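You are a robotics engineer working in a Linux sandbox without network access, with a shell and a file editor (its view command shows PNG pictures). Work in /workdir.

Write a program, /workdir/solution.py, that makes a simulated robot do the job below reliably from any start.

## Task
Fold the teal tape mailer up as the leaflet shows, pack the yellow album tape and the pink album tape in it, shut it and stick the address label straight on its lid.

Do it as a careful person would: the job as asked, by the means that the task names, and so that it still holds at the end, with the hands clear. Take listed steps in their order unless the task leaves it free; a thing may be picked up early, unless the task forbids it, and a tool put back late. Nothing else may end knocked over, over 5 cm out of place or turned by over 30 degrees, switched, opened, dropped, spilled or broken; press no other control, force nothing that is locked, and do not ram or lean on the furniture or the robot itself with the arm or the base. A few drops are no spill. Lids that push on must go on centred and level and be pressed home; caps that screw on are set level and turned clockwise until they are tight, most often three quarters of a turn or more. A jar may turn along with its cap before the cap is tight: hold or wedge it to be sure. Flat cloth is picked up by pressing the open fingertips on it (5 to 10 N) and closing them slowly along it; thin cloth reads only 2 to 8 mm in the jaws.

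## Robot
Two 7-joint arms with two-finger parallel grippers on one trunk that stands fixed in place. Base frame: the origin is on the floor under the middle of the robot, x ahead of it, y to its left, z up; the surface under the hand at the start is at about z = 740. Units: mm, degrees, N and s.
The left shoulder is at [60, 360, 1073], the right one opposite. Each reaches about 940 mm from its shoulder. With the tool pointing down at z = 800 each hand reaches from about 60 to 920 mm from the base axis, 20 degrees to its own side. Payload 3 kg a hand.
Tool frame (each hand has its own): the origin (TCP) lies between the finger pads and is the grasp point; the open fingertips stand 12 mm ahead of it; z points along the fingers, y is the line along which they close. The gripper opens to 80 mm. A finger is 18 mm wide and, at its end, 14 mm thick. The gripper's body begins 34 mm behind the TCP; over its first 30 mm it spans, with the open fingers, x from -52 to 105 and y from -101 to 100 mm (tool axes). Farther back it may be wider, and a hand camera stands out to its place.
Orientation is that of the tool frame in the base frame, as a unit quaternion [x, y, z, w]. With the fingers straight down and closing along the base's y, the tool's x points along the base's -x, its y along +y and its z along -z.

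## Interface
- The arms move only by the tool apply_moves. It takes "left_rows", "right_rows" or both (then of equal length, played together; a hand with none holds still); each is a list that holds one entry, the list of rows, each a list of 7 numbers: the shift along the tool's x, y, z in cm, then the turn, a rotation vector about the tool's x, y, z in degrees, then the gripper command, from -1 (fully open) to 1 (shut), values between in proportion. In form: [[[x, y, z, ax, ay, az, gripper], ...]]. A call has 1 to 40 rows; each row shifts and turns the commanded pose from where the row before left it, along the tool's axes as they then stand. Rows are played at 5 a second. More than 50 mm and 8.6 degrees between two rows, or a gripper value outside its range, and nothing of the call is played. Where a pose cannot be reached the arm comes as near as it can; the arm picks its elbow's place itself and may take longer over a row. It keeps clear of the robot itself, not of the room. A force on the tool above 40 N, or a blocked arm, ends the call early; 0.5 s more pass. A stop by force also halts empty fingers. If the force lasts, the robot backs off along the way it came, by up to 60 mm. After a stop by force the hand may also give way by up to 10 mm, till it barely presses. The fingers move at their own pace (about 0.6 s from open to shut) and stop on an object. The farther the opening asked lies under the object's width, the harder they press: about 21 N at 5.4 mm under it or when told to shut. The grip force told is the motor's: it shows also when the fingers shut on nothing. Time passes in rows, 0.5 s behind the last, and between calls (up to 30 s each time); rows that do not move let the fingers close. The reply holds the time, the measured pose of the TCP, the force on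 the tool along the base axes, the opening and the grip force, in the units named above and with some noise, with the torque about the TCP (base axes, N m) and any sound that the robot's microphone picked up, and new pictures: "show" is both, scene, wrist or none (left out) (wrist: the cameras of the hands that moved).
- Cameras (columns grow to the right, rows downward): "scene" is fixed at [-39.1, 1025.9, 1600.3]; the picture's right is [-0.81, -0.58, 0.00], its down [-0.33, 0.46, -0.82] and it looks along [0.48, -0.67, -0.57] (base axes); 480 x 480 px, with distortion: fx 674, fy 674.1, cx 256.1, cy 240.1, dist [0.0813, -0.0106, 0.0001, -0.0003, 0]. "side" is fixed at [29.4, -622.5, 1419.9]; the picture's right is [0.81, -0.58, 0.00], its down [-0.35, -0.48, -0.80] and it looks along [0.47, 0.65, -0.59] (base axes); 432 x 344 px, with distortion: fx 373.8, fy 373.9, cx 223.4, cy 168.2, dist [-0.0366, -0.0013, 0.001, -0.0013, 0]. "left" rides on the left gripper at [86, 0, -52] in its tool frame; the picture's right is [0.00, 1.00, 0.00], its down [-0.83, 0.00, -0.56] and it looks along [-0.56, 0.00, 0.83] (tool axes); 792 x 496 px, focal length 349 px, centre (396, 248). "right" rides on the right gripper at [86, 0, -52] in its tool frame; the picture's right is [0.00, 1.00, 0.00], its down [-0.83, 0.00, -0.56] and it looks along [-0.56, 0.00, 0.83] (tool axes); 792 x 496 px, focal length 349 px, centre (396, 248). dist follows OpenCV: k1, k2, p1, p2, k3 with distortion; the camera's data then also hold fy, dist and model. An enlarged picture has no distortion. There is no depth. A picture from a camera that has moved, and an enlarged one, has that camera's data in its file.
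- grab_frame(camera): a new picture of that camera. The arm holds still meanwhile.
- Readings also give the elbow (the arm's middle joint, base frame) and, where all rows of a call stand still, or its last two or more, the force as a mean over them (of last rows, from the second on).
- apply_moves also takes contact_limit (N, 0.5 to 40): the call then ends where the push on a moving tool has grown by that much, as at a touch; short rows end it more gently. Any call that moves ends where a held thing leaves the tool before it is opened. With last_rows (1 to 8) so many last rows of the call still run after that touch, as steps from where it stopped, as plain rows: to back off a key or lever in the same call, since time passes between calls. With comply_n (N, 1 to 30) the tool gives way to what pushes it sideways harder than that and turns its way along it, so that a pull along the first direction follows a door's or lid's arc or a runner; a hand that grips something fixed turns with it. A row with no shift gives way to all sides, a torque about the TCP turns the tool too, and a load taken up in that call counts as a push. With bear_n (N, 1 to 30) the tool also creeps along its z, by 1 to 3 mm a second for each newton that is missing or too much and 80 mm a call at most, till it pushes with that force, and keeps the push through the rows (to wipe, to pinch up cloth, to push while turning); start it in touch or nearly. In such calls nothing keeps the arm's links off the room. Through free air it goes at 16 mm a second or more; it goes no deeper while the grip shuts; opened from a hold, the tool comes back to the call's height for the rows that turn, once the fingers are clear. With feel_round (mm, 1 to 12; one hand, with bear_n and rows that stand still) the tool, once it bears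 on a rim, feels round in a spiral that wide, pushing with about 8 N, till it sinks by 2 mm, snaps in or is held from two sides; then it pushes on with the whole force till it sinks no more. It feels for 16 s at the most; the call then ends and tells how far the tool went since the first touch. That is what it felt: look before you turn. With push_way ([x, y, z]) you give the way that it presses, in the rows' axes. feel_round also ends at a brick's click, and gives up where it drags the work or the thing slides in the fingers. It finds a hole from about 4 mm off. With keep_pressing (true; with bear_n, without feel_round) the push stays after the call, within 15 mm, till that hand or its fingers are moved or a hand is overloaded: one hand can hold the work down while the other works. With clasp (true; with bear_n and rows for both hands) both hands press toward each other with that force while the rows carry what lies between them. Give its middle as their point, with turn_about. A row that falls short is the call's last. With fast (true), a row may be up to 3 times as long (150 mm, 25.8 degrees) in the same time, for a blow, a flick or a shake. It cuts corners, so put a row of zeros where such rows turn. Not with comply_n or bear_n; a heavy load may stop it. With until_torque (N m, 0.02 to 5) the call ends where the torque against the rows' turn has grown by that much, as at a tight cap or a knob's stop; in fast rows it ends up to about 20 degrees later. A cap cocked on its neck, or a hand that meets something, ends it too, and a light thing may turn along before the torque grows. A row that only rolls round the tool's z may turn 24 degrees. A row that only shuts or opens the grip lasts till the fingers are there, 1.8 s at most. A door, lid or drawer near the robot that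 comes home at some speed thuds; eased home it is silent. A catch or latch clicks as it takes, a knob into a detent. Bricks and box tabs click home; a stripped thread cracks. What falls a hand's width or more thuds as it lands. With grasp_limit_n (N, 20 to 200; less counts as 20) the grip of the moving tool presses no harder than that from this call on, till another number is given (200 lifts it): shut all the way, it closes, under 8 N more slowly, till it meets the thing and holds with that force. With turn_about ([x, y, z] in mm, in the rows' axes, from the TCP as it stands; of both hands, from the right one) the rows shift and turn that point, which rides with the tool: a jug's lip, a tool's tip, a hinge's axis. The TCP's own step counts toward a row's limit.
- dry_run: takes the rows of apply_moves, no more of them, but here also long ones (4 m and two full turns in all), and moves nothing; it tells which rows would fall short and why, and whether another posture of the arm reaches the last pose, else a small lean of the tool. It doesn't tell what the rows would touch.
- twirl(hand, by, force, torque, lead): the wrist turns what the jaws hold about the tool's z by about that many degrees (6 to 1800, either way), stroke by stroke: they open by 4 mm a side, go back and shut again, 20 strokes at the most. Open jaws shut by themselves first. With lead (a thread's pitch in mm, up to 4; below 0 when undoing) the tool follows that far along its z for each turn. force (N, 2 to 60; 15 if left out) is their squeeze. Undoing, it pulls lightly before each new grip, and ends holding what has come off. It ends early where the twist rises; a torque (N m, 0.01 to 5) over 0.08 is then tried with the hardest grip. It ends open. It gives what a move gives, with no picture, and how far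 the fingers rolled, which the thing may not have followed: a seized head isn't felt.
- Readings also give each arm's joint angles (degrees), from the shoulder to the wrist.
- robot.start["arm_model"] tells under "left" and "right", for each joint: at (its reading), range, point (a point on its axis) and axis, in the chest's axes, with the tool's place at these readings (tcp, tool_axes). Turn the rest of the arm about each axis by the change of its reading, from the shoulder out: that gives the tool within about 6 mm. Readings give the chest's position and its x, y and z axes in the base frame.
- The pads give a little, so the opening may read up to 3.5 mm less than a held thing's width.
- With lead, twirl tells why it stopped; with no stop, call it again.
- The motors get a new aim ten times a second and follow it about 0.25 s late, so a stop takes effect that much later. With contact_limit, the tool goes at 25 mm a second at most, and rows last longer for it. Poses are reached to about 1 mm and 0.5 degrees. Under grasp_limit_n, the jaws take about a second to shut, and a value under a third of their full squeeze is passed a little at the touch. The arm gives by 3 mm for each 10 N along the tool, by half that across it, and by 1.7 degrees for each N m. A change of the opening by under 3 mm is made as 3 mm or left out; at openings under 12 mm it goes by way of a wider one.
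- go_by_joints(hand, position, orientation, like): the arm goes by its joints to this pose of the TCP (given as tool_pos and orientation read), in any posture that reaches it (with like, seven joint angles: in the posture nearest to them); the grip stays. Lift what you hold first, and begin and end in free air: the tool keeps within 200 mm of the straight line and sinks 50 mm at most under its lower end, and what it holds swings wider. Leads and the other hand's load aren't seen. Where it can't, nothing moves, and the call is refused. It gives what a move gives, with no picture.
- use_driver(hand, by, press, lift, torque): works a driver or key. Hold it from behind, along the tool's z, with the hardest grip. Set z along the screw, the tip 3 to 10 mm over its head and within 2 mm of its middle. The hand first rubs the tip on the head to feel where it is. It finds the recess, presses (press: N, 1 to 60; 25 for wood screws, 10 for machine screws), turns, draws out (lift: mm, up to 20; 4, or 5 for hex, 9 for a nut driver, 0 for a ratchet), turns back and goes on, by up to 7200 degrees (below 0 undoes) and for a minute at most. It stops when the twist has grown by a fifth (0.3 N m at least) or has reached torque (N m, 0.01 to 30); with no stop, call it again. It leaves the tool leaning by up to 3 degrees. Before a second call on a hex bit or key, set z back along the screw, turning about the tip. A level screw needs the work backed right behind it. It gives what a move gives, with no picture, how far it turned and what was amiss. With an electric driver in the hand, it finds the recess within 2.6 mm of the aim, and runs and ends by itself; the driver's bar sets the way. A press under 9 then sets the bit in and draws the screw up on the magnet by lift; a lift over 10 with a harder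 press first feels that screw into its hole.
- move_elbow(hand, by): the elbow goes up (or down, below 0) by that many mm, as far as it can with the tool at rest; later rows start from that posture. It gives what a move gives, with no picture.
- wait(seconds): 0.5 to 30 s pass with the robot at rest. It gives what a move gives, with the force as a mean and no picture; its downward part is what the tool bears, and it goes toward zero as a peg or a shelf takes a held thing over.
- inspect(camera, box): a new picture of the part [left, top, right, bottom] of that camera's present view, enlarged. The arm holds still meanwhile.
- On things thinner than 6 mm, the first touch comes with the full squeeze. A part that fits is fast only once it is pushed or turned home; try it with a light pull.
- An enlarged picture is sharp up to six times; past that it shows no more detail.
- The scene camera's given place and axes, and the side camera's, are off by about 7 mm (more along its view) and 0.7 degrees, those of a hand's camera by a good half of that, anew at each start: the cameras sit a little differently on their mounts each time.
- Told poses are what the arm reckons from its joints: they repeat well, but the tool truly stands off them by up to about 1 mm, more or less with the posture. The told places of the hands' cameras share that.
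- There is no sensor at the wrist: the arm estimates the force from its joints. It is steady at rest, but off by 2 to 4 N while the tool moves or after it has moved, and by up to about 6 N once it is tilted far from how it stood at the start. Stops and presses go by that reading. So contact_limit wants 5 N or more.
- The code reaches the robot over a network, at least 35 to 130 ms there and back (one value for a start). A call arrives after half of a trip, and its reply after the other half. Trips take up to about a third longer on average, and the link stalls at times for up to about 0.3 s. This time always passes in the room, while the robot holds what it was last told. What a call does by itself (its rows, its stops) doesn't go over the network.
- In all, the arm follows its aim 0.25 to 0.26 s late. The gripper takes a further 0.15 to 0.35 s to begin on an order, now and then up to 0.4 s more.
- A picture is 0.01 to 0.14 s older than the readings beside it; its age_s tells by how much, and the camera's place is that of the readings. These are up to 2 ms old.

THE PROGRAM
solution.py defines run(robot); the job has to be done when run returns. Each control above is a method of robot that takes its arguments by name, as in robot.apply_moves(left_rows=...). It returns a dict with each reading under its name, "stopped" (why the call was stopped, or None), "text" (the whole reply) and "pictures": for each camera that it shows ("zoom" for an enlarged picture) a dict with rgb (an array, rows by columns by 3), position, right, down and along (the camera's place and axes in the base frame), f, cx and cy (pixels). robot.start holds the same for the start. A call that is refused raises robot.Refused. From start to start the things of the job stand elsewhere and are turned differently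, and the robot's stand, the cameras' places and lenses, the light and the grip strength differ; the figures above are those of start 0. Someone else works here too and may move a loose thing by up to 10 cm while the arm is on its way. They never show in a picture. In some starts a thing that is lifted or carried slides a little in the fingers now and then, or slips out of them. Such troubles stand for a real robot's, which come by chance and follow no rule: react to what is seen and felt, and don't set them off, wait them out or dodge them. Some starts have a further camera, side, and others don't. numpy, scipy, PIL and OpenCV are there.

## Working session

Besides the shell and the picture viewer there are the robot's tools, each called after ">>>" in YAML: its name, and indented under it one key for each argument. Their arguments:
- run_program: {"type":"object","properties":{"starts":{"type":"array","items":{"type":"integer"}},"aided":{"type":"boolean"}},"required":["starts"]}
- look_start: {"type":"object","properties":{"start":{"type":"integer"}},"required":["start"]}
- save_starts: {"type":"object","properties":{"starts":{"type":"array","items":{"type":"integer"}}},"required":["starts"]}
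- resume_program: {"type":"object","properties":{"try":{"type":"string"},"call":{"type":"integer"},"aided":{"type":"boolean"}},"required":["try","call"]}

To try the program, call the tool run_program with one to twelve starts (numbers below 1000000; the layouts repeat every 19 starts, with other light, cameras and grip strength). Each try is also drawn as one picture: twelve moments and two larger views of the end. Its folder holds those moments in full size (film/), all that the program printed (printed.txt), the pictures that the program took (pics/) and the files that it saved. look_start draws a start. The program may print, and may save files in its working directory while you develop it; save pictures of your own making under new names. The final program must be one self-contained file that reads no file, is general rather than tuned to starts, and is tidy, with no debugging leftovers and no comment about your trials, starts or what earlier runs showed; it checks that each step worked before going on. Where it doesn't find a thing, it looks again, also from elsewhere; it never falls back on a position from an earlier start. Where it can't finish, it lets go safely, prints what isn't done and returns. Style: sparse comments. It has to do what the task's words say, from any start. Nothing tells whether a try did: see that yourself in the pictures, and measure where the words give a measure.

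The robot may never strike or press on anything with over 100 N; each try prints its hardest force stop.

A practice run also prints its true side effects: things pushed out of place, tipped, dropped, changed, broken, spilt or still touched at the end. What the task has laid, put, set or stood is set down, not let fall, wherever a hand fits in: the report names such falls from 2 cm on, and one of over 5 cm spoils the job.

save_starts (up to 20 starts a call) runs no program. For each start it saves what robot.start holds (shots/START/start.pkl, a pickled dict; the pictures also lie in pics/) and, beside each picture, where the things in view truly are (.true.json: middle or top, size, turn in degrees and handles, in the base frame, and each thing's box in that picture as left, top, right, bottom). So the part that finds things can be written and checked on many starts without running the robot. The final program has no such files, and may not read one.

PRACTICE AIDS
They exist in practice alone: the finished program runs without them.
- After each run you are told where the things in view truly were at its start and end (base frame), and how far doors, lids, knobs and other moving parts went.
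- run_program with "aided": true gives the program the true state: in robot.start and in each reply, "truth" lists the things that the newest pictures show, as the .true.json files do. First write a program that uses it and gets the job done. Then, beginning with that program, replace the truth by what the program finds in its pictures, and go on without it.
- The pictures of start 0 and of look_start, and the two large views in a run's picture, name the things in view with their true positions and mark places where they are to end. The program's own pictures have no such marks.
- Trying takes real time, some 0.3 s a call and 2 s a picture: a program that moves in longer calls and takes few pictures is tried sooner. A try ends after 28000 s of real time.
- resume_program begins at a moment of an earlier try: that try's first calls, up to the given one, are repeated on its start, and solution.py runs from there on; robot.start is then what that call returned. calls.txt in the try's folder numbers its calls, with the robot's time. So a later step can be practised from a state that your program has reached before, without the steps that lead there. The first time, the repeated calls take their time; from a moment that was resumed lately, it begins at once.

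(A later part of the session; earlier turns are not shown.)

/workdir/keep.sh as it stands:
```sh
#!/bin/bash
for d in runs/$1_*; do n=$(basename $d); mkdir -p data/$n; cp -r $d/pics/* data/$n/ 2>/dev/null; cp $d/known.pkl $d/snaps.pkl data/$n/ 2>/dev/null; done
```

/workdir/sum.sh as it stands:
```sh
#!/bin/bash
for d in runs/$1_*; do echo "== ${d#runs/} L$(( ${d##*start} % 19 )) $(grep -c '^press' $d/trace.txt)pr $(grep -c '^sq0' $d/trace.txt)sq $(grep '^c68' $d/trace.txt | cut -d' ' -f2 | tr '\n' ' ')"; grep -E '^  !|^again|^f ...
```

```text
truly, parts that move: teal tape mailer right inner wall turns from 90 (shut) to 0 (open) degrees: 0 at the start, 0 to 120.7 on the way, 98.5 at the end; teal tape mailer right wall top turns from 90 (shut) to 0 (open) degrees: 0 at the start, 0 to 80.9 on the way, 80.7 at the end; teal tape mailer right back ear turns from 90 (shut) to 0 (open) degrees: 0 at the start, -0.1 to 132.5 on the way, 89.5 at the end; teal tape mailer right outer wall turns from 90 (shut) to 0 (open) degrees: -0 at the start, -0.5 to 99.5 on the way, 89.6 at the end; teal tape mailer right lid wing turns from 90 (shut) to 0 (open) degrees: 0 at the start, 0 to 167.7 on the way, 96.7 at the end; teal tape mailer left lid wing turns from 90 (shut) to 0 (open) degrees: 0 at the start, -6.6 to 167.7 on the way, 96.5 at the end; teal tape mailer right front ear turns from 90 (shut) to 0 (open) degrees: -0 at the start, -0 to 141.8 on the way, 89.5 at the end; teal tape mailer left inner wall turns from 90 (shut) to 0 (open) degrees: 0 at the start, 0 to 118.2 on the way, 96.2 at the end
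end t510 box(1,0,1) y-0 t0 lid=92 lwt=83 riw=98 rlw=97 rwt=81 ~A(0,-18,62)y-90t2 ~P(17,1,28)y-91t180 ~Y(10,-1,11)y-88t180

start 151: the program ran to its end; ended at 482 s after 210 calls; force stops 0; side effects: none; picture: runs/101_start151/film.png
truly, at the start (base frame, mm): teal tape mailer middle [437.0, -33.0, 741.0], turned -88.0 degrees; yellow album tape middle [592.0, -350.0, 783.0], turned 69.0 degrees; teal tape mailer inside top [441.0, -33.0, 743.0], turned -88.0 degrees; pink album tape middle [527.0, -325.0, 783.0], turned 69.0 degrees; address label middle [462.0, 344.0, 815.0], turned -112.0 degrees; tape holder middle [560.0, -337.0, 751.0], turned 69.0 degrees; teal tape mailer left back ear middle [518.0, 80.0, 741.0], turned to 0.0 degrees (shut 90.0, open 0.0); teal tape mailer left lid wing middle [606.0, 74.0, 741.0], turned to 0.0 degrees (shut 90.0, open 0.0); teal tape mailer right inner wall middle [445.0, -219.0, 741.0], turned to 0.0 degrees (shut 90.0, open 0.0); teal tape mailer left wall top middle [430.0, 120.0, 741.0], turned to 0.0 degrees (shut 90.0, open 0.0); teal tape mailer left inner wall middle [429.0, 153.0, 741.0], turned to 0.0 degrees (shut 90.0, open 0.0); teal tape mailer right wall top middle [443.0, -186.0, 741.0], turned to 0.0 degrees (shut 90.0, open 0.0); teal tape mailer left outer wall middle [432.0, 86.0, 741.0], turned to -0.0 degrees (shut 90.0, open 0.0); label feeder middle [497.0, 329.0, 777.0], turned -112.0 degrees; teal tape mailer right back ear middle [527.0, -139.0, 741.0], turned to 0.0 degrees (shut 90.0, open 0.0); power tube middle [585.0, -507.0, 794.0], turned -90.0 degrees
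truly, at the end (base frame, mm): teal tape mailer middle [438.0, 5.0, 741.0], turned -90.0 degrees; yellow album tape middle [434.0, 4.0, 751.0], turned 91.0 degrees; teal tape mailer inside top [442.0, 5.0, 743.0], turned -90.0 degrees; pink album tape middle [435.0, 4.0, 768.0], turned 90.0 degrees; address label middle [437.0, -15.0, 803.0], turned -90.0 degrees; teal tape mailer left wall top middle [437.0, 90.0, 803.0], turned to 83.1 degrees (shut 90.0, open 0.0); teal tape mailer right wall top middle [439.0, -80.0, 803.0], turned to 81.1 degrees (shut 90.0, open 0.0); label feeder middle [497.0, 329.0, 777.0], turned -112.0 degrees; teal tape mailer left outer wall middle [437.0, 94.0, 772.0], turned to 89.6 degrees (shut 90.0, open 0.0); teal tape mailer left front ear middle [406.0, 90.0, 771.0], turned to 89.5 degrees (shut 90.0, open 0.0); teal tape mailer left lid wing middle [438.0, 79.0, 778.0], turned to 97.7 degrees (shut 90.0, open 0.0); teal tape mailer right outer wall middle [439.0, -83.0, 772.0], turned to 89.6 degrees (shut 90.0, open 0.0); teal tape mailer right front ear middle [407.0, -80.0, 771.0], turned to 89.5 degrees (shut 90.0, open 0.0); teal tape mailer left inner wall middle [437.0, 87.0, 773.0], turned to 96.2 degrees (shut 90.0, open 0.0); teal tape mailer right lid wing middle [439.0, -69.0, 778.0], turned to 97.6 degrees (shut 90.0, open 0.0); teal tape mailer right inner wall middle [439.0, -76.0, 774.0], turned to 98.2 degrees (shut 90.0, open 0.0)
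truly, parts that move: teal tape mailer left back ear turns from 90 (shut) to 0 (open) degrees: 0 at the start, 0 to 131.7 on the way, 89.5 at the end; teal tape mailer left lid wing turns from 90 (shut) to 0 (open) degrees: 0 at the start, -6.4 to 168.6 on the way, 97.7 at the end; teal tape mailer right inner wall turns from 90 (shut) to 0 (open) degrees: 0 at the start, 0 to 120 on the way, 98.2 at the end; teal tape mailer left wall top turns from 90 (shut) to 0 (open) degrees: 0 at the start, 0 to 99.1 on the way, 83.1 at the end; teal tape mailer left inner wall turns from 90 (shut) to 0 (open) degrees: 0 at the start, 0 to 116 on the way, 96.2 at the end; teal tape mailer right wall top turns from 90 (shut) to 0 (open) degrees: 0 at the start, 0 to 81.2 on the way, 81.1 at the end; teal tape mailer left outer wall turns from 90 (shut) to 0 (open) degrees: -0 at the start, -0 to 90.4 on the way, 89.6 at the end; teal tape mailer right back ear turns from 90 (shut) to 0 (open) degrees: 0 at the start, -0.1 to 131 on the way, 89.5 at the end
end t481 box(1,-1,1) y-0 t0 liw=96 llw=98 lwt=83 riw=98 rlw=98 rwt=81 ~A(0,-21,63)y-90t2 ~P(-2,-2,28)y90t0 ~Y(-3,-2,11)y91t0
```

```bash
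cd /workdir; ./keep.sh 101 >/dev/null; ./sum.sh 101
```

```text
== 101_start133 L0 6pr 3sq 0.8 
  ! 69 right hand short row 1 (row 1: the arm can't take that pose from this posture; short by 0.0 mm and 3.0 degrees)
== 101_start134 L1 6pr 3sq 2.2 
== 101_start135 L2 2pr 2sq 1.6 
== 101_start140 L7 3pr 2sq 2.0 
== 101_start143 L10 2pr 2sq 1.1 
== 101_start144 L11 2pr 2sq 1.1 
== 101_start145 L12 2pr 2sq 2.2 
== 101_start147 L14 3pr 2sq 0.9 
== 101_start148 L15 2pr 2sq 2.2 
== 101_start149 L16 5pr 3sq 2.2 
== 101_start150 L17 6pr 3sq 2.0 
== 101_start151 L18 3pr 2sq 1.4 
```

```bash
cd /workdir; ls; wc -l p_base.py p_eyes.py p_job.py dev.py mk.py; cat mk.py; cat e_full.py; cat sites.py | head -30
```

```text
card.py
data
dev.py
e_drop.py
e_full.py
e_lid.py
e_lock.py
e_rest.py
e_roll.py
e_survey.py
exp.py
fast.py
geo.py
ikb.py
ikc.py
ikfit.py
jl.py
keep.sh
kin.py
lay.py
mk.py
mock.py
mont.py
old
ortho.py
p_base.py
p_eyes.py
p_job.py
pics
post.py
runs
shots
sites.py
solution.py
start0
sum.sh
t_avg.py
t_blank.py
t_box.py
t_cal.py
t_cal2.py
t_chk.py
t_close.py
t_j.py
t_j2.py
t_job.py
t_lab.py
t_loose.py
t_mat.py
t_mos.py
t_near.py
t_rack.py
t_rosy.py
t_two.py
t_v.py
t_v2.py
t_x.py
tr.sh
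util.py
v
vt.py
  222 p_base.py
  171 p_eyes.py
  865 p_job.py
  131 dev.py
    9 mk.py
 1398 total
import sys,base64,glob,pickle,os
def source(exp='exp.py',ck=''):
    return ''.join(open(f).read() for f in('p_base.py','p_eyes.py','p_job.py','dev.py') if os.path.exists(f))+f'CK={ck!r}\n'+open(exp).read()
if __name__=='__main__':
    ck=''
    if len(sys.argv)>2:
        a=sys.argv[1].split(':'); d=glob.glob(f'runs/{int(a[0]):03d}_*'+('' if len(a)<2 else 'start'+a[1]))[0]; raw=open(f'{d}/ck_{sys.argv[2]}.pkl','rb').read(); ck=base64.b64encode(raw).decode()
        print('resume',d[5:],pickle.loads(raw)['n'])
    s=source(ck=ck); compile(s,'s','exec'); open('solution.py','w').write(s)
def experiment(j):
    if 'MOCK' in globals(): mock_eyes(j)
    j.erect(); j.pack(); j.close(); j.label(); j.tell('end')
SITES={0: (356, 8), 1: (356, 58), 2: (306, -44), 3: (256, 5), 4: (306, -46), 5: (256, 49), 6: (356, 6), 7: (406, -104), 8: (306, 1), 9: (256, -49), 10: (406, -39), 11: (306, 54), 12: (406, 108), 13: (356, 1), 14: (256, -92), 15: (206, -100), 16: (256, 53), 17: (306, 55), 18: (356, 10)}
BOXES={0: (568.0, 45.0), 1: (542.0, 109.0), 2: (467.0, -25.0), 3: (420.0, -22.0), 4: (496.0, -76.0), 5: (368.0, 63.0), 6: (533.0, 39.0), 7: (540.0, -81.0), 8: (416.0, -14.0), 9: (352.0, -17.0), 10: (535.0, -75.0), 11: (433.0, 53.0), 12: (551.0, 123.0), 13: (436.0, 10.0), 14: (408.0, -47.0), 15: (386.0, -57.0), 16: (447.0, 59.0), 17: (496.0, 36.0), 18: (437.0, -33.0)}
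def layout_of(j):
    c=j.true('teal tape mailer')['centre']
    return min(BOXES,key=lambda s:np.hypot(BOXES[s][0]-c[0],BOXES[s][1]-c[1]))
```

```bash
cd /workdir; cat p_base.py
```

```text
import re
from contextlib import suppress

import cv2
import numpy as np
from scipy.optimize import least_squares
from scipy.spatial import ConvexHull
from scipy.spatial.transform import Rotation

X, Y, Z = np.eye(3)
DOWN = np.diag([-1.0, 1.0, -1.0])
SIDE = {'left': 1, 'right': -1}
OTHER = {'left': 'right', 'right': 'left'}
TABLE = 740.0
ELBOW_OUT = [-35, 69, 72, 132, -85, 63, 93]
AT_FEEDER = {'left': [-105, 50, 66, 154, -115, 20, -40], 'right': [60, 60, 15, 70, -60, 38, 20]}
OVER_LID = [5, 28, 45, 142, -130, 42, 70]


def vec(*v):
    return np.array(v, float)


def rot(axis, deg):
    return Rotation.from_rotvec(np.asarray(axis, float) * np.radians(deg)).as_matrix()


def sin(deg):
    return np.sin(np.radians(deg))


def cos(deg):
    return np.cos(np.radians(deg))


class Failed(Exception):
    pass


def to(p=None, M=None, w=None, speed=220, rest=0):
    """A waypoint: place and axes of the tool, opening, mm/s, and rows of rest after it."""
    return p, M, w, speed, rest


def tip(p, M, w=None, speed=220, rest=0):
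    """The waypoint that puts the point midway between the fingertips at p."""
    return to(p - 12 * M[:, 2], M, w, speed, rest)


def jaws(w, rest=0):
    return to(w=w, rest=rest)


def across(M, way):
    """The closing direction of the jaws, signed to agree with way."""
    return M[:, 1] * np.sign(M[:, 1] @ way)


def poke(p, push, M, **how):
    """The waypoint at which the side of the shut fingers touches p, pushing along push."""
    return tip(p - push * (9 * abs(M[:, 0] @ push) + 14 * abs(M[:, 1] @ push)), M, 0, **how)


class Frame:
    """A level frame: u points away from the robot, v to the left (to the right if side is -1)."""

    def __init__(self, origin, yaw, side=1):
        self.origin, self.yaw, self.side = np.array(origin, float), yaw, side
        self.axes = rot(Z, yaw) * [1, side, 1]

    def of(self, hand):
        return Frame(self.origin, self.yaw, SIDE[hand])

    def at(self, u, v, z):
        return self.origin + self.axes @ vec(u, v, z)

    def dir(self, u, v, z):
        return self.axes @ vec(u, v, z)

    def local(self, p):
        return (np.asarray(p, float) - self.origin) @ self.axes

    def apart(self, other):
        return np.linalg.norm(self.origin - other.origin) + abs(self.yaw - other.yaw)

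    def tool(self, camera, back=0.0, out=0.0):
        """Fingers down with the camera turned from the front towards +v, the hand leaning towards +u and +v."""
        lean = rot(Y, back) @ rot(X, -self.side * out)
        return rot(Z, self.yaw) @ lean @ rot(Z, -self.side * camera) @ DOWN

    def tip(self, u, v, z, M, w=None, **how):
        return tip(self.at(u, v, z), M, w, **how)

    def press(self, u, v, z, M, w, depth):
        """Waypoints that set the fingertips gently on a surface at height z and press depth mm into it."""
        p, give = self.at(u, v, z), Z + M[2, 2] * M[:, 2]
        return [tip(p + 9 * Z, M, w, rest=1), tip(p - min(2, depth) * Z, M, speed=14), tip(p - depth * give / give[2], M, speed=25)]


BASE = Frame((0, 0, TABLE), 0)


def line(start, way):
    """The poses (place, axes, opening), one for each row, that lead from start through the waypoints."""
    (p, M, gap), poses = start, []
    for q, N, w, speed, rest in way:
        q, N, gap = p if q is None else q, M if N is None else N, gap if w is None else w
        turn = Rotation.from_matrix(M.T @ N).as_rotvec(degrees=True)
        n = max(1, int(np.ceil(max(np.linalg.norm(q - p) * 5 / speed, np.linalg.norm(turn) / 8.4) - 1e-4)))
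        poses += [(p + (q - p) * k / n, M @ rot(turn, k / n), gap) for k in range(1, n + 1)]
        poses += poses[-1:] * rest
        p, M = q, N
    return poses


def from_shoulder(hand, p, M):
    """The wrist as seen from its shoulder."""
    return p - 210 * M[:, 2] - vec(60, 360 * SIDE[hand], 1073)


def rows(start, path):
    return [[[*map(float, M.T @ (q - p) / 10), *map(float, Rotation.from_matrix(M.T @ N).as_rotvec(degrees=True)), 1 - gap / 40]
             for (p, M, _), (q, N, gap) in zip([start] + path, path)]]


def padded(paths):
    n = max(map(len, paths.values()))
    return {h: path + path[-1:] * (n - len(path)) for h, path in paths.items()}


class Arms:
    """Plays waypoints. goal is where each hand should be, aim where the robot was last told to hold it."""

    def __init__(self, robot):
        self.robot, self.last, self.heard = robot, robot.start, ''
        self.aim = {h: (*self.pose(h), float(np.clip(self.width(h), 0, 80))) for h in SIDE}
        self.goal = dict(self.aim)

    def pose(self, hand):
        return (np.array(self.last[hand + '_tool_pos'], float),
                Rotation.from_quat(self.last[hand + '_orientation']).as_matrix())

    def fingertips(self, hand):
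        p, M = self.pose(hand)
        return p + 12 * M[:, 2]

    def width(self, hand):
        return self.last[hand + '_width']

    def force(self, hand):
        return np.array(self.last.get(hand + '_mean force', self.last[hand + '_force']), float)

    def short_of(self, hand, waypoint):
        return np.linalg.norm(self.pose(hand)[0] - waypoint[0])

    def elbow_is_up(self, hand):
        return self.last[hand + '_joint angles'][1] < 35

    def send(self, paths, **options):
        """One call. Returns the row in which it was stopped, or None."""
        self.last = self.robot.apply_moves(**{h + '_rows': rows(self.aim[h], path) for h, path in paths.items()}, **options)
        self.aim.update({h: path[-1] for h, path in paths.items()})
        lines = self.last['text'].split('\n')
        self.heard += ''.join(t for t in lines if t.startswith('heard'))
        stop = self.last['stopped']
        for h in SIDE:
            if stop or any(t.startswith(h + ' hand out of reach') for t in lines):
                self.aim[h] = (*self.pose(h), self.aim[h][2])
        self.note(lines, stop)  #D
        if stop:
            return int((re.findall(r'row (\d+)', stop) or [min(map(len, paths.values()))])[0])

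    def go(self, ways, **options):
        """Plays waypoints for one or both hands; after a stop it goes on slowly. False if a touch ended the move."""
        ways = {**{h: [to()] for h in SIDE if self.aim[h] is not self.goal[h]}, **ways}
        paths = padded({h: line(self.goal[h], way) for h, way in ways.items()})
        goals, stops, slow = {h: path[-1] for h, path in paths.items()}, 0, 0
        while any(paths.values()):
            paths = padded({h: line(self.aim[h], [to(*pose, speed=20 if i < slow else 245) for i, pose in enumerate(path)])
                            for h, path in paths.items()})
            row = self.send({h: path[:40] for h, path in paths.items()}, **options)
            paths = {h: path[40 if row is None else max(row - 2, 0):] for h, path in paths.items()}
            stops, slow = stops + (row is not None), 0 if row is None else 3
            if row and ('contact_limit' in options or stops > 1):
                break
            if row:
                paths = {h: paths.get(h) or [goals.get(h, self.goal[h])] for h in SIDE}
                paths = padded(paths)
        self.goal.update({h: self.aim[h] for h in paths})
        touched = stops > 0 and 'contact_limit' in options
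        if not touched and any(np.linalg.norm(self.aim[h][0] - goal[0]) > 20 for h, goal in goals.items()):
            raise Failed(self.last['stopped'] or 'a hand did not get to its place')
        return not touched

    def travel(self, hand, *way):
        """The same way through free air, bowed forward where the wrist would come too near the shoulder."""
        bowed = []
        for p, M, gap in line(self.goal[hand], way)[:-1]:
            x, y, z = from_shoulder(hand, p, M)
            bowed.append(to(p + X * max(0, np.sqrt(max(285 ** 2 - y * y - z * z, 0)) - abs(x)), M, gap, 245))
        return bowed + [way[-1]]

    def wait(self, seconds):
        self.last = self.robot.wait(seconds=seconds)

    def shortfall(self, hand, way):
        """What the robot has against these waypoints; nothing if it reaches them all."""
        text = self.robot.dry_run(**{hand + '_rows': rows(self.aim[hand], [(p, M, 80) for p, M, *_ in way])})['text']
        return text if 'fall short' in text else ''

    def swing(self, hand, waypoint, like):
        """Goes to a waypoint by the joints, into the posture nearest to like."""
        p, M = waypoint[:2]
        try:
            self.last = self.robot.go_by_joints(hand=hand, position=p.tolist(), like=like,
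                                                orientation=Rotation.from_matrix(M).as_quat().tolist())
        except self.robot.Refused:
            return False
        arrived = np.linalg.norm(self.pose(hand)[0] - p) < 5
        self.aim[hand] = self.goal[hand] = (*((p, M) if arrived else self.pose(hand)), self.aim[hand][2])
        return arrived
```

```bash
cd /workdir; cat p_eyes.py; cat dev.py
```

```text
# ---- seeing

def teal(r, g, b):
    return np.clip((g - r) / (g + r + 20) / 0.4, -0.1, 1.5)


def wood(r, g, b):
    return np.clip((r - g) / (r + g + 20) / 0.15, -0.2, 1.3)


def not_wood(r, g, b):
    return -wood(r, g, b)


def rosy(r, g, b):
    return (r + b - 2 * g) / (r + g + b + 30)


def pale(r, g, b):
    return np.sqrt((r + g + b) / 300)


def colour(r, g, b):
    return 4 * np.log(np.dstack([r, g, b]) + 25)


def block(us, vs, zs):
    return np.array([(u, v, z) for u in us for v in vs for z in zs], float)


class Shape:
    """Convex parts, or else anticlockwise chains of edges, inside which a feature of the picture is higher than outside."""

    def __init__(self, feature, *parts, convex=True):
        self.feature, self.parts, self.convex = feature, [np.array(part, float) for part in parts], convex

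    def outline(self, eye, spacing):
        """Points on the outline as it is seen from eye, with their outward normals."""
        points, normals = [], []
        for part in self.parts:
            if self.convex:
                order = ConvexHull((part - eye)[:, :2] / (eye - part)[:, 2:]).vertices
                part = part[[*order, order[0]]]
            for a, b in zip(part, part[1:]):
                n = max(1, round(np.linalg.norm(b - a) / spacing))
                normal = np.cross(b - a, eye - a)
                points += [a + (b - a) * (k + 0.5) / n for k in range(n)]
                normals += [normal / np.linalg.norm(normal)] * n
        return np.array(points), np.array(normals)


HALF = [(282.7, 0), (282.7, 52), (276, 66), (262, 72.6), (227, 72.6), (221, 78.5), (202.5, 129), (167, 129), (144, 114), (127, 96), (119, 80),
        (115.5, 87), (114, 112), (99.5, 137.5), (58, 137.5), (57.7, 150), (53.8, 151), (50.7, 215.5), (-50.7, 215.5), (-53.8, 151), (-57.7, 150),
        (-58, 137.5), (-99.5, 137.5), (-114, 112), (-115.5, 87), (-117.6, 85), (-117.6, 11), (-110, 7.3), (-107, 0)]
BLANK = Shape(teal, [(u, v, 2.8) for u, v in HALF], [(u, -v, 2.8) for u, v in HALF[::-1]], convex=False)
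WINGS = Shape(teal, [(u - 56.5, v, 1.4) for u, v in HALF[3:11]], [(u - 56.5, -v, 1.4) for u, v in HALF[10:2:-1]], convex=False)
BOX = Shape(teal, block((-58, 58), (-89.4, 89.4), (0, 63)), block((-54.3, 58), (-89.4, 89.4), [62.5]))
MAT_FRONT = Shape(not_wood, [(0, 560, 0), (0, -560, 0)], convex=False)
MAT_END = Shape(not_wood, [(220, 0, 0), (0, 0, 0)], convex=False)
HOLDER = Shape(wood, block((-60, 60), (-62.5, 62.5), (0, 8)))
TAPE_TOP = block((-54.5, 54.5), (-8.5, 8.5), [78])
STANDING, LYING = (Shape(colour, block((-54.5, 54.5), (-v, v), [z]), block((-54.5, 54.5), (-v, v), (0, z))) for v, z in ((8.5, 70), (35, 17)))
ON_FEEDER = Shape(pale, block((-45, 45), (-30, 30), [75]))
ON_LID = Shape(pale, block((-45, 45), (-30, 30), [0]))
HANGING = Shape(pale, [(-30, -30, 0), (0, -30, -2), (30, -30, -6), (30, 30, -6), (0, 30, -2), (-30, 30, 0)], convex=False)


class View:
    """A picture from a hand's camera. mount is the shift and turn by which that camera sits off its told place."""

    before = None  # an earlier view, whose edges do not count

    def __init__(self, picture, mount, opening):
        self.rgb, self.mount, self.shift, self.features = picture['rgb'].astype(np.float32), mount, np.zeros(3), {}
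        self.position = np.array(picture['position'], float)
        self.axes = np.array([picture[k] for k in ('right', 'down', 'along')], float).T
        self.f, self.centre = picture['f'], vec(picture['cx'], picture['cy']) - 0.5
        row, column = np.indices(self.rgb.shape[:2])
        aside, low = abs(column - picture['cx']), row - 332
        self.fingers = (low > 0) & (aside > 1.65 * opening - 25) & (aside < 1.8 * opening + 73 + low * (0.7 + 0.006 * opening))

    def eye(self):
        return self.position + self.shift + self.axes @ self.mount[:3]

    def pixels(self, points):
        local = (points - self.eye()) @ (self.axes @ rot(self.mount[3:], 1))
        return self.centre + self.f * local[..., :2] / np.maximum(local[..., 2:], 1e-3)

    def sample(self, feature, points, blur=0.7):
        """The feature at a table of points; nan where they are not in sight."""
        if (feature, blur) not in self.features:
            image = cv2.GaussianBlur(feature(*cv2.split(self.rgb)), (0, 0), blur)
            image[self.fingers] = np.nan
            self.features[feature, blur] = image
        where = np.clip(self.pixels(points), -9, 9999).astype(np.float32)
        return cv2.remap(self.features[feature, blur], where, None, cv2.INTER_LINEAR, borderValue=(np.nan,) * 3)

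    def mean(self, feature, frame, us, vs, zs):
        values = self.sample(feature, frame.origin + block(us, vs, zs)[None] @ frame.axes.T)
        return np.nansum(values) / max(np.isfinite(values).sum(), 1)

    def step(self, shape, points, across, blur=0.7):
        """How much the feature falls across these points; for colour, how much it changes."""
        change = self.sample(shape.feature, points - across, blur) - self.sample(shape.feature, points + across, blur)
        change = change if change.ndim == 2 else np.linalg.norm(change, axis=2)
        return change - self.before.step(shape, points, across, blur) if self.before else change

    def match(self, shape, origin, axes, reach):
        """The outline points that have an edge within reach, its pixels and normals, and how many points are in sight."""
        points, normals = shape.outline((self.eye() - origin) @ axes, 5)
        placed, normals = origin + points @ axes.T, normals @ axes.T
        pixel = normals * np.linalg.norm(placed - self.eye(), axis=1)[:, None] / self.f
        offsets = np.arange(-reach, reach + 0.1, 0.25)
        steps = self.step(shape, placed[:, None] + offsets[:, None] * pixel[:, None], 1.5 * pixel[:, None])
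        seen = np.isfinite(steps).all(1)
        best = np.nan_to_num(steps * (1 - 0.3 * (offsets / reach) ** 2)).argmax(1)
        good = seen & (steps[range(len(best)), best] > 0.15) & (abs(offsets[best]) < reach)
        found = placed + offsets[best, None] * pixel
        outward = self.pixels(found + pixel) - self.pixels(found)
        return points[good], self.pixels(found)[good], outward[good] / np.linalg.norm(outward[good], axis=1)[:, None], seen.sum()


def scan(views, shape, near, reach, pitch, turns):
    """The frame near this one in which the shape's outline shows best, and how well it shows."""
    steps = [np.arange(-r, r + 0.1, pitch) for r in np.broadcast_to(reach, 2)]
    origins, best = near.origin + block(*steps, [0]), (-np.inf, near)
    for turn in turns:
        axes, total, count = rot(Z, near.yaw + turn), 0, 0
        for view in views:
            points, normals = shape.outline((view.eye() - near.origin) @ axes, max(1.5 * pitch, 6))
            fall = view.step(shape, origins[:, None] + points @ axes.T, pitch * normals @ axes.T, max(pitch / 3, 0.7))
            total, count = total + np.nansum(np.minimum(fall, 1), axis=1), count + np.isfinite(fall).sum(1) + 0.25 * len(points)
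        score = total / count
        if score.max() > best[0]:
            best = score.max(), Frame(origins[score.argmax()], near.yaw + turn)
    return best[1], best[0]


def fit(views, shape, origin, axes, reaches, give=(30, 30, 0.2, 0.03, 0.03, 10), slack=()):
    """The shift and turn in its own axes that lay the shape on the edges seen, and the share of its outline that fits.
    give is how far each of them may be expected to go; slack lists further (array, give) to be found along with them."""
    x = np.concatenate([np.zeros(6)] + [array for array, _ in slack])
    sigma = np.concatenate([give] + [spread for _, spread in slack])

    def misses(x):
        at = 6
        for array, _ in slack:
            array[:], at = x[at:at + len(array)], at + len(array)
        p, M = origin + axes @ x[:3], axes @ rot(x[3:6], 1)
        return np.concatenate([np.sum((view.pixels(p + points @ M.T) - pixels) * normals, axis=1)
                               for view, (points, pixels, normals, _) in zip(views, matches)])

    for reach in reaches:
        matches = [view.match(shape, origin + axes @ x[:3], axes @ rot(x[3:6], 1), reach) for view in views]
        x = least_squares(lambda x: np.r_[reach / 2 * np.arctan(misses(x) * 3 / reach), x / sigma], x, x_scale=sigma, max_nfev=15).x
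        missed = abs(misses(x))
    return x[:6], np.sum(missed < 2) / max(sum(m[3] for m in matches), 20)


def settle(views, shape, frame, reaches=(5, 3), **how):
    x, share = fit(views, shape, frame.origin, frame.axes, reaches, **how)
    return Frame(frame.at(x[0], x[1], 0), frame.yaw + x[5]), share


def locate(views, shape, near, reach, turn, pitch=8):
    """Where the shape lies, within reach mm and turn degrees of near, and the share of its outline that fits there."""
    frame, _ = scan(views, shape, near, reach, pitch, np.arange(-turn, turn + 1, 6))
    frame, _ = scan(views, shape, frame, 1.5 * pitch, pitch / 4, np.arange(-4.5, 5, 1.5))
    return settle(views, shape, frame)
# ---- dev shim
import pickle, base64
LOG=[];SNAPS=[]
class Counted:
    def __init__(s, r, n=0):
        s.r=r; s.n=n; s.start=r.start; s.Refused=r.Refused; s.truth=r.start.get('truth',[]); s.known={t['name']:t for t in s.truth}
    def __getattr__(s, k):
        f=getattr(s.r,k)
        def g(**kw):
            o=f(**kw); s.n+=1
            if isinstance(o,dict) and 'left_joint angles' in o: LOG.append((k,kw,{q:v for q,v in o.items() if q not in('pictures','truth')}))
            if isinstance(o,dict) and o.get('truth'): s.truth=o['truth']; s.known.update({t['name']:t for t in s.truth})
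            return o
        return g
ABBR={'front wall':'fw','back wall':'bw','lid':'lid','tuck flap':'tuck'}
def _tr(self):
    o=[]; head=[]
    for t in self.robot.truth:
        n=t['name'].replace('teal tape mailer','').strip()
        if 'now' in t:
            v=t['now']; k=ABBR.get(n) or ''.join(w[0] for w in n.split())
            if abs(v)>=1.5 and (abs(v-90)>=1.5 or k in('lid','tuck','llw','rlw') or k not in self.done90): o.append(f"{k}={v:.0f}")
            if abs(v-90)<1.5: self.done90.add(k)
            else: self.done90.discard(k)
        elif n=='' and self.box is not None:
            c=self.box.local(t['centre']); head=[f"box({c[0]:.0f},{c[1]:.0f},{c[2]:.0f}) y{t['yaw']+90-self.box.yaw:.0f} t{t['tilt']}"]
        elif ('album' in n or n=='address label') and self.box is not None and 'centre' in t:
            c=self.box.local(t['centre'])
            if np.hypot(c[0],c[1])<150: o.append(f"~{n[0].upper()}({c[0]:.0f},{c[1]:.0f},{c[2]:.0f})y{t['yaw']-self.box.yaw:.0f}t{t['tilt']}")
    A={t['name'][17:]:t['now'] for t in self.robot.truth if 'now' in t}
    for h in SIDE:
        if all(h+k in A for k in(' outer wall',' wall top',' inner wall')):
            a=np.cumsum([A[h+k] for k in(' outer wall',' wall top',' inner wall')])
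            if a[2]>240 and getattr(self,'locking',None)==h: head.append(f"tab({88+vec(61.5,6.5,62)@cos(a):.1f},{1.4+vec(61.5,6.5,62)@sin(a):.1f})o{a[0]:.1f}")
    return ' '.join(head+sorted(o))
def _tell(self,tag,*hands):
    if not hasattr(self,'done90'): self.done90=set()
    self.locking=hands[0] if hands and tag[:2] in('ho','sq','pr','lk') else None
    a=self.arms; r=a.last; f=self.box or Frame((0,0,740),0); o=[]
    for h in hands:
        p,M=a.pose(h); q=f.local(p+M@vec(0,0,12)); F=f.axes.T@a.force(h)
        o.append(f"{h[0].upper()}({q[0]:.0f},{q[1]:.0f},{q[2]:.1f}) F({F[0]:.0f},{F[1]:.0f},{F[2]:.0f}) w{a.width(h)}")
    snd=[l for l in r['text'].split('\n') if any(k in l for k in('sound','click','thud'))]
    with open('trace.txt','a') as fh: print(f"{tag} #{self.robot.n} t{r['clock']:.0f}",*o,_tr(self),*snd,file=fh)
    if tag in('fail','end'): print(tag,f"t{r['clock']:.0f}",*o,_tr(self))
def _true(self,name): return self.robot.known.get(name)
def _tframe(self,name,add=90):
    t=_true(self,name); return Frame((*t['centre'][:2],740),t['yaw']+add)
def _mark(self,name):
    import cloudless
def _enc(v):
    if type(v).__module__ in('builtins','numpy'):
        return {k:_enc(x) for k,x in v.items()} if type(v) is dict else [_enc(x) for x in v] if type(v) is list else v
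    return {'__cls':type(v).__name__,'d':{k:_enc(x) for k,x in v.__dict__.items() if k not in('robot','arms')}}
def _dec(v,j):
    if type(v) is dict and '__cls' in v:
        o=object.__new__(globals()[v['__cls']]); o.__dict__.update({k:_dec(x,j) for k,x in v['d'].items()})
        if v['__cls']=='Eyes': o.robot=j.robot
        return o
    return {k:_dec(x,j) for k,x in v.items()} if type(v) is dict else [_dec(x,j) for x in v] if type(v) is list else v
def _mark(self,name):
    st={k:_enc(v) for k,v in self.__dict__.items() if k not in('robot','arms','go','wait')}
    pickle.dump(dict(n=self.robot.n,aim=self.arms.aim,goal=self.arms.goal,st=st,known=self.robot.known),open(f'ck_{name}.pkl','wb'))
    with open('trace.txt','a') as fh: print(f'[ck {name} #{self.robot.n}]',file=fh)
_look0=Job.look
def _look(self,*cams):
    if 'MOCK' in globals(): return [None]*len(cams)
    out=[]
    for c in cams:
        out+=_look0(self,c)
        SNAPS.append(dict(n=self.robot.n,cam=c,known=dict(self.robot.known),truth=self.robot.truth,box=self.box and (self.box.origin,self.box.yaw),pose=self.arms.pose(c),w=self.arms.width(c),mount=self.mounts[c].copy(),skew=self.skew,line=__import__('sys')._getframe(1).f_code.co_name))
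    return out
def _seen(self,what,f,share):
    o=f'  > {what} {share:.2f}'
    if f is not None:
        o+=f' ({f.origin[0]:.0f},{f.origin[1]:.0f},{f.yaw:.0f})'; K=self.robot.known; T=None
        if K and 'mailer' in what: T=self.tframe('teal tape mailer')
        if K and 'label' in what and 'address label' in K: T=self.tframe('address label')
        if K and 'tapes' in what and len(self.slots)==2 and 'pink album tape' in K and 'yellow album tape' in K:
            y,p=(self.tframe(c+' album tape',0) for c in('yellow','pink')); T=Frame((y.origin+p.origin)/2,y.yaw)
        if T: d=T.local(f.origin); o+=f' err({d[0]:.1f},{d[1]:.1f},{(f.yaw-T.yaw+90)%180-90:.1f})'
    if 'MOCK' not in globals():
        with open('trace.txt','a') as fh: print(o,file=fh)
Job.look=_look; Job.seen=_seen; Job.snap=_look
def _note(self,lines,stop):
    o=[re.sub(r'out of reach, approached as far as the arm can: ','short ',t)[:170] for t in lines if 'out of reach' in t]+([stop[:90]] if stop else [])
    if o and 'MOCK' not in globals():
        with open('trace.txt','a') as fh: print('  !',self.robot.n,*o,file=fh)
Arms.note=_note
Job.tell=_tell; Job.true=_true; Job.tframe=_tframe; Job.mark=_mark
def begin(robot):
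    ck=pickle.loads(base64.b64decode(CK)) if CK else None
    robot.start.setdefault('pictures',{})
    j=Job(Counted(robot,ck['n'] if ck else 0))
    if ck:
        j.arms.aim={h:(*a,ck['gap'][h]) for h,a in ck['aim'].items()} if 'gap' in ck else ck['aim']
        j.arms.goal=dict(j.arms.aim)
        j.robot.known={**ck['known'],**j.robot.known}
        for k,v in ck['st'].items(): setattr(j,k,_dec(v,j))
    return j
def run(robot):
    j=begin(robot)
    try: experiment(j)
    except Failed as e:
        print('FAILED',e); j.tell('fail','left','right')
        with suppress(Failed): j.let_go()
    if 'MOCK' not in globals(): pickle.dump(LOG,open('log.pkl','wb')); pickle.dump(SNAPS,open('snaps.pkl','wb'))
def mock_lid(j):
    f=j.box
    MOCK.extra['lid']=np.array([f.at(u,v,z) for u in(55,58) for v,z in((-77,62),(77,62),(-129,105),(129,105),(-129,148),(129,148),(-73,228),(73,228))])
def mock_took(j):
    del MOCK.O['yellow a' if 'yellow a' in MOCK.O else 'pink alb']
def mock_eyes(j):
    G=globals(); MOCK.free=True
    def rack():
        y,p=(j.tframe(c+' album tape',0) for c in('yellow','pink')); return Frame((y.origin+p.origin)/2,y.yaw)
    def find(self,what,search,least):
        if os.environ.get('AGAIN'):
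            for place in ((445, 185, 325, 25, 20), (415, 285, 325, -20, 20)): self.look_from(*place)
            self.tell('again')
        if what=='the mat': e,l=SITES[MOCK.layout]; return Frame((e+4,l+617,740),0)
        if what=='the flat mailer': self.look_from(470,140,290,110,0); self.tell('P2'); return j.tframe('teal tape mailer')
        if what=='the mailer': return self.box
        if what=='the label': return j.tframe('address label')
        return rack() if 'tapes' in what else self.label_place()
    class V:
        def mean(s,f,fr,us,vs,zs): return vs[0]/100 if f is rosy else f is wood
    Job.next_slot=lambda s,v:s.slots[0]
    Job.find=find; Job.spot_tapes=lambda s,*a:(rack(),1); Job.spot_mat=lambda s,v:(None,0); Job.look=lambda s,*h:[V() for _ in h]; Job.calibrate=lambda s,v,f:(f,1)
    G['settle']=G['locate']=lambda v,s,f,*a,**k:(f,1); G['fit']=lambda *a,**k:(np.zeros(6),1)
import os
```

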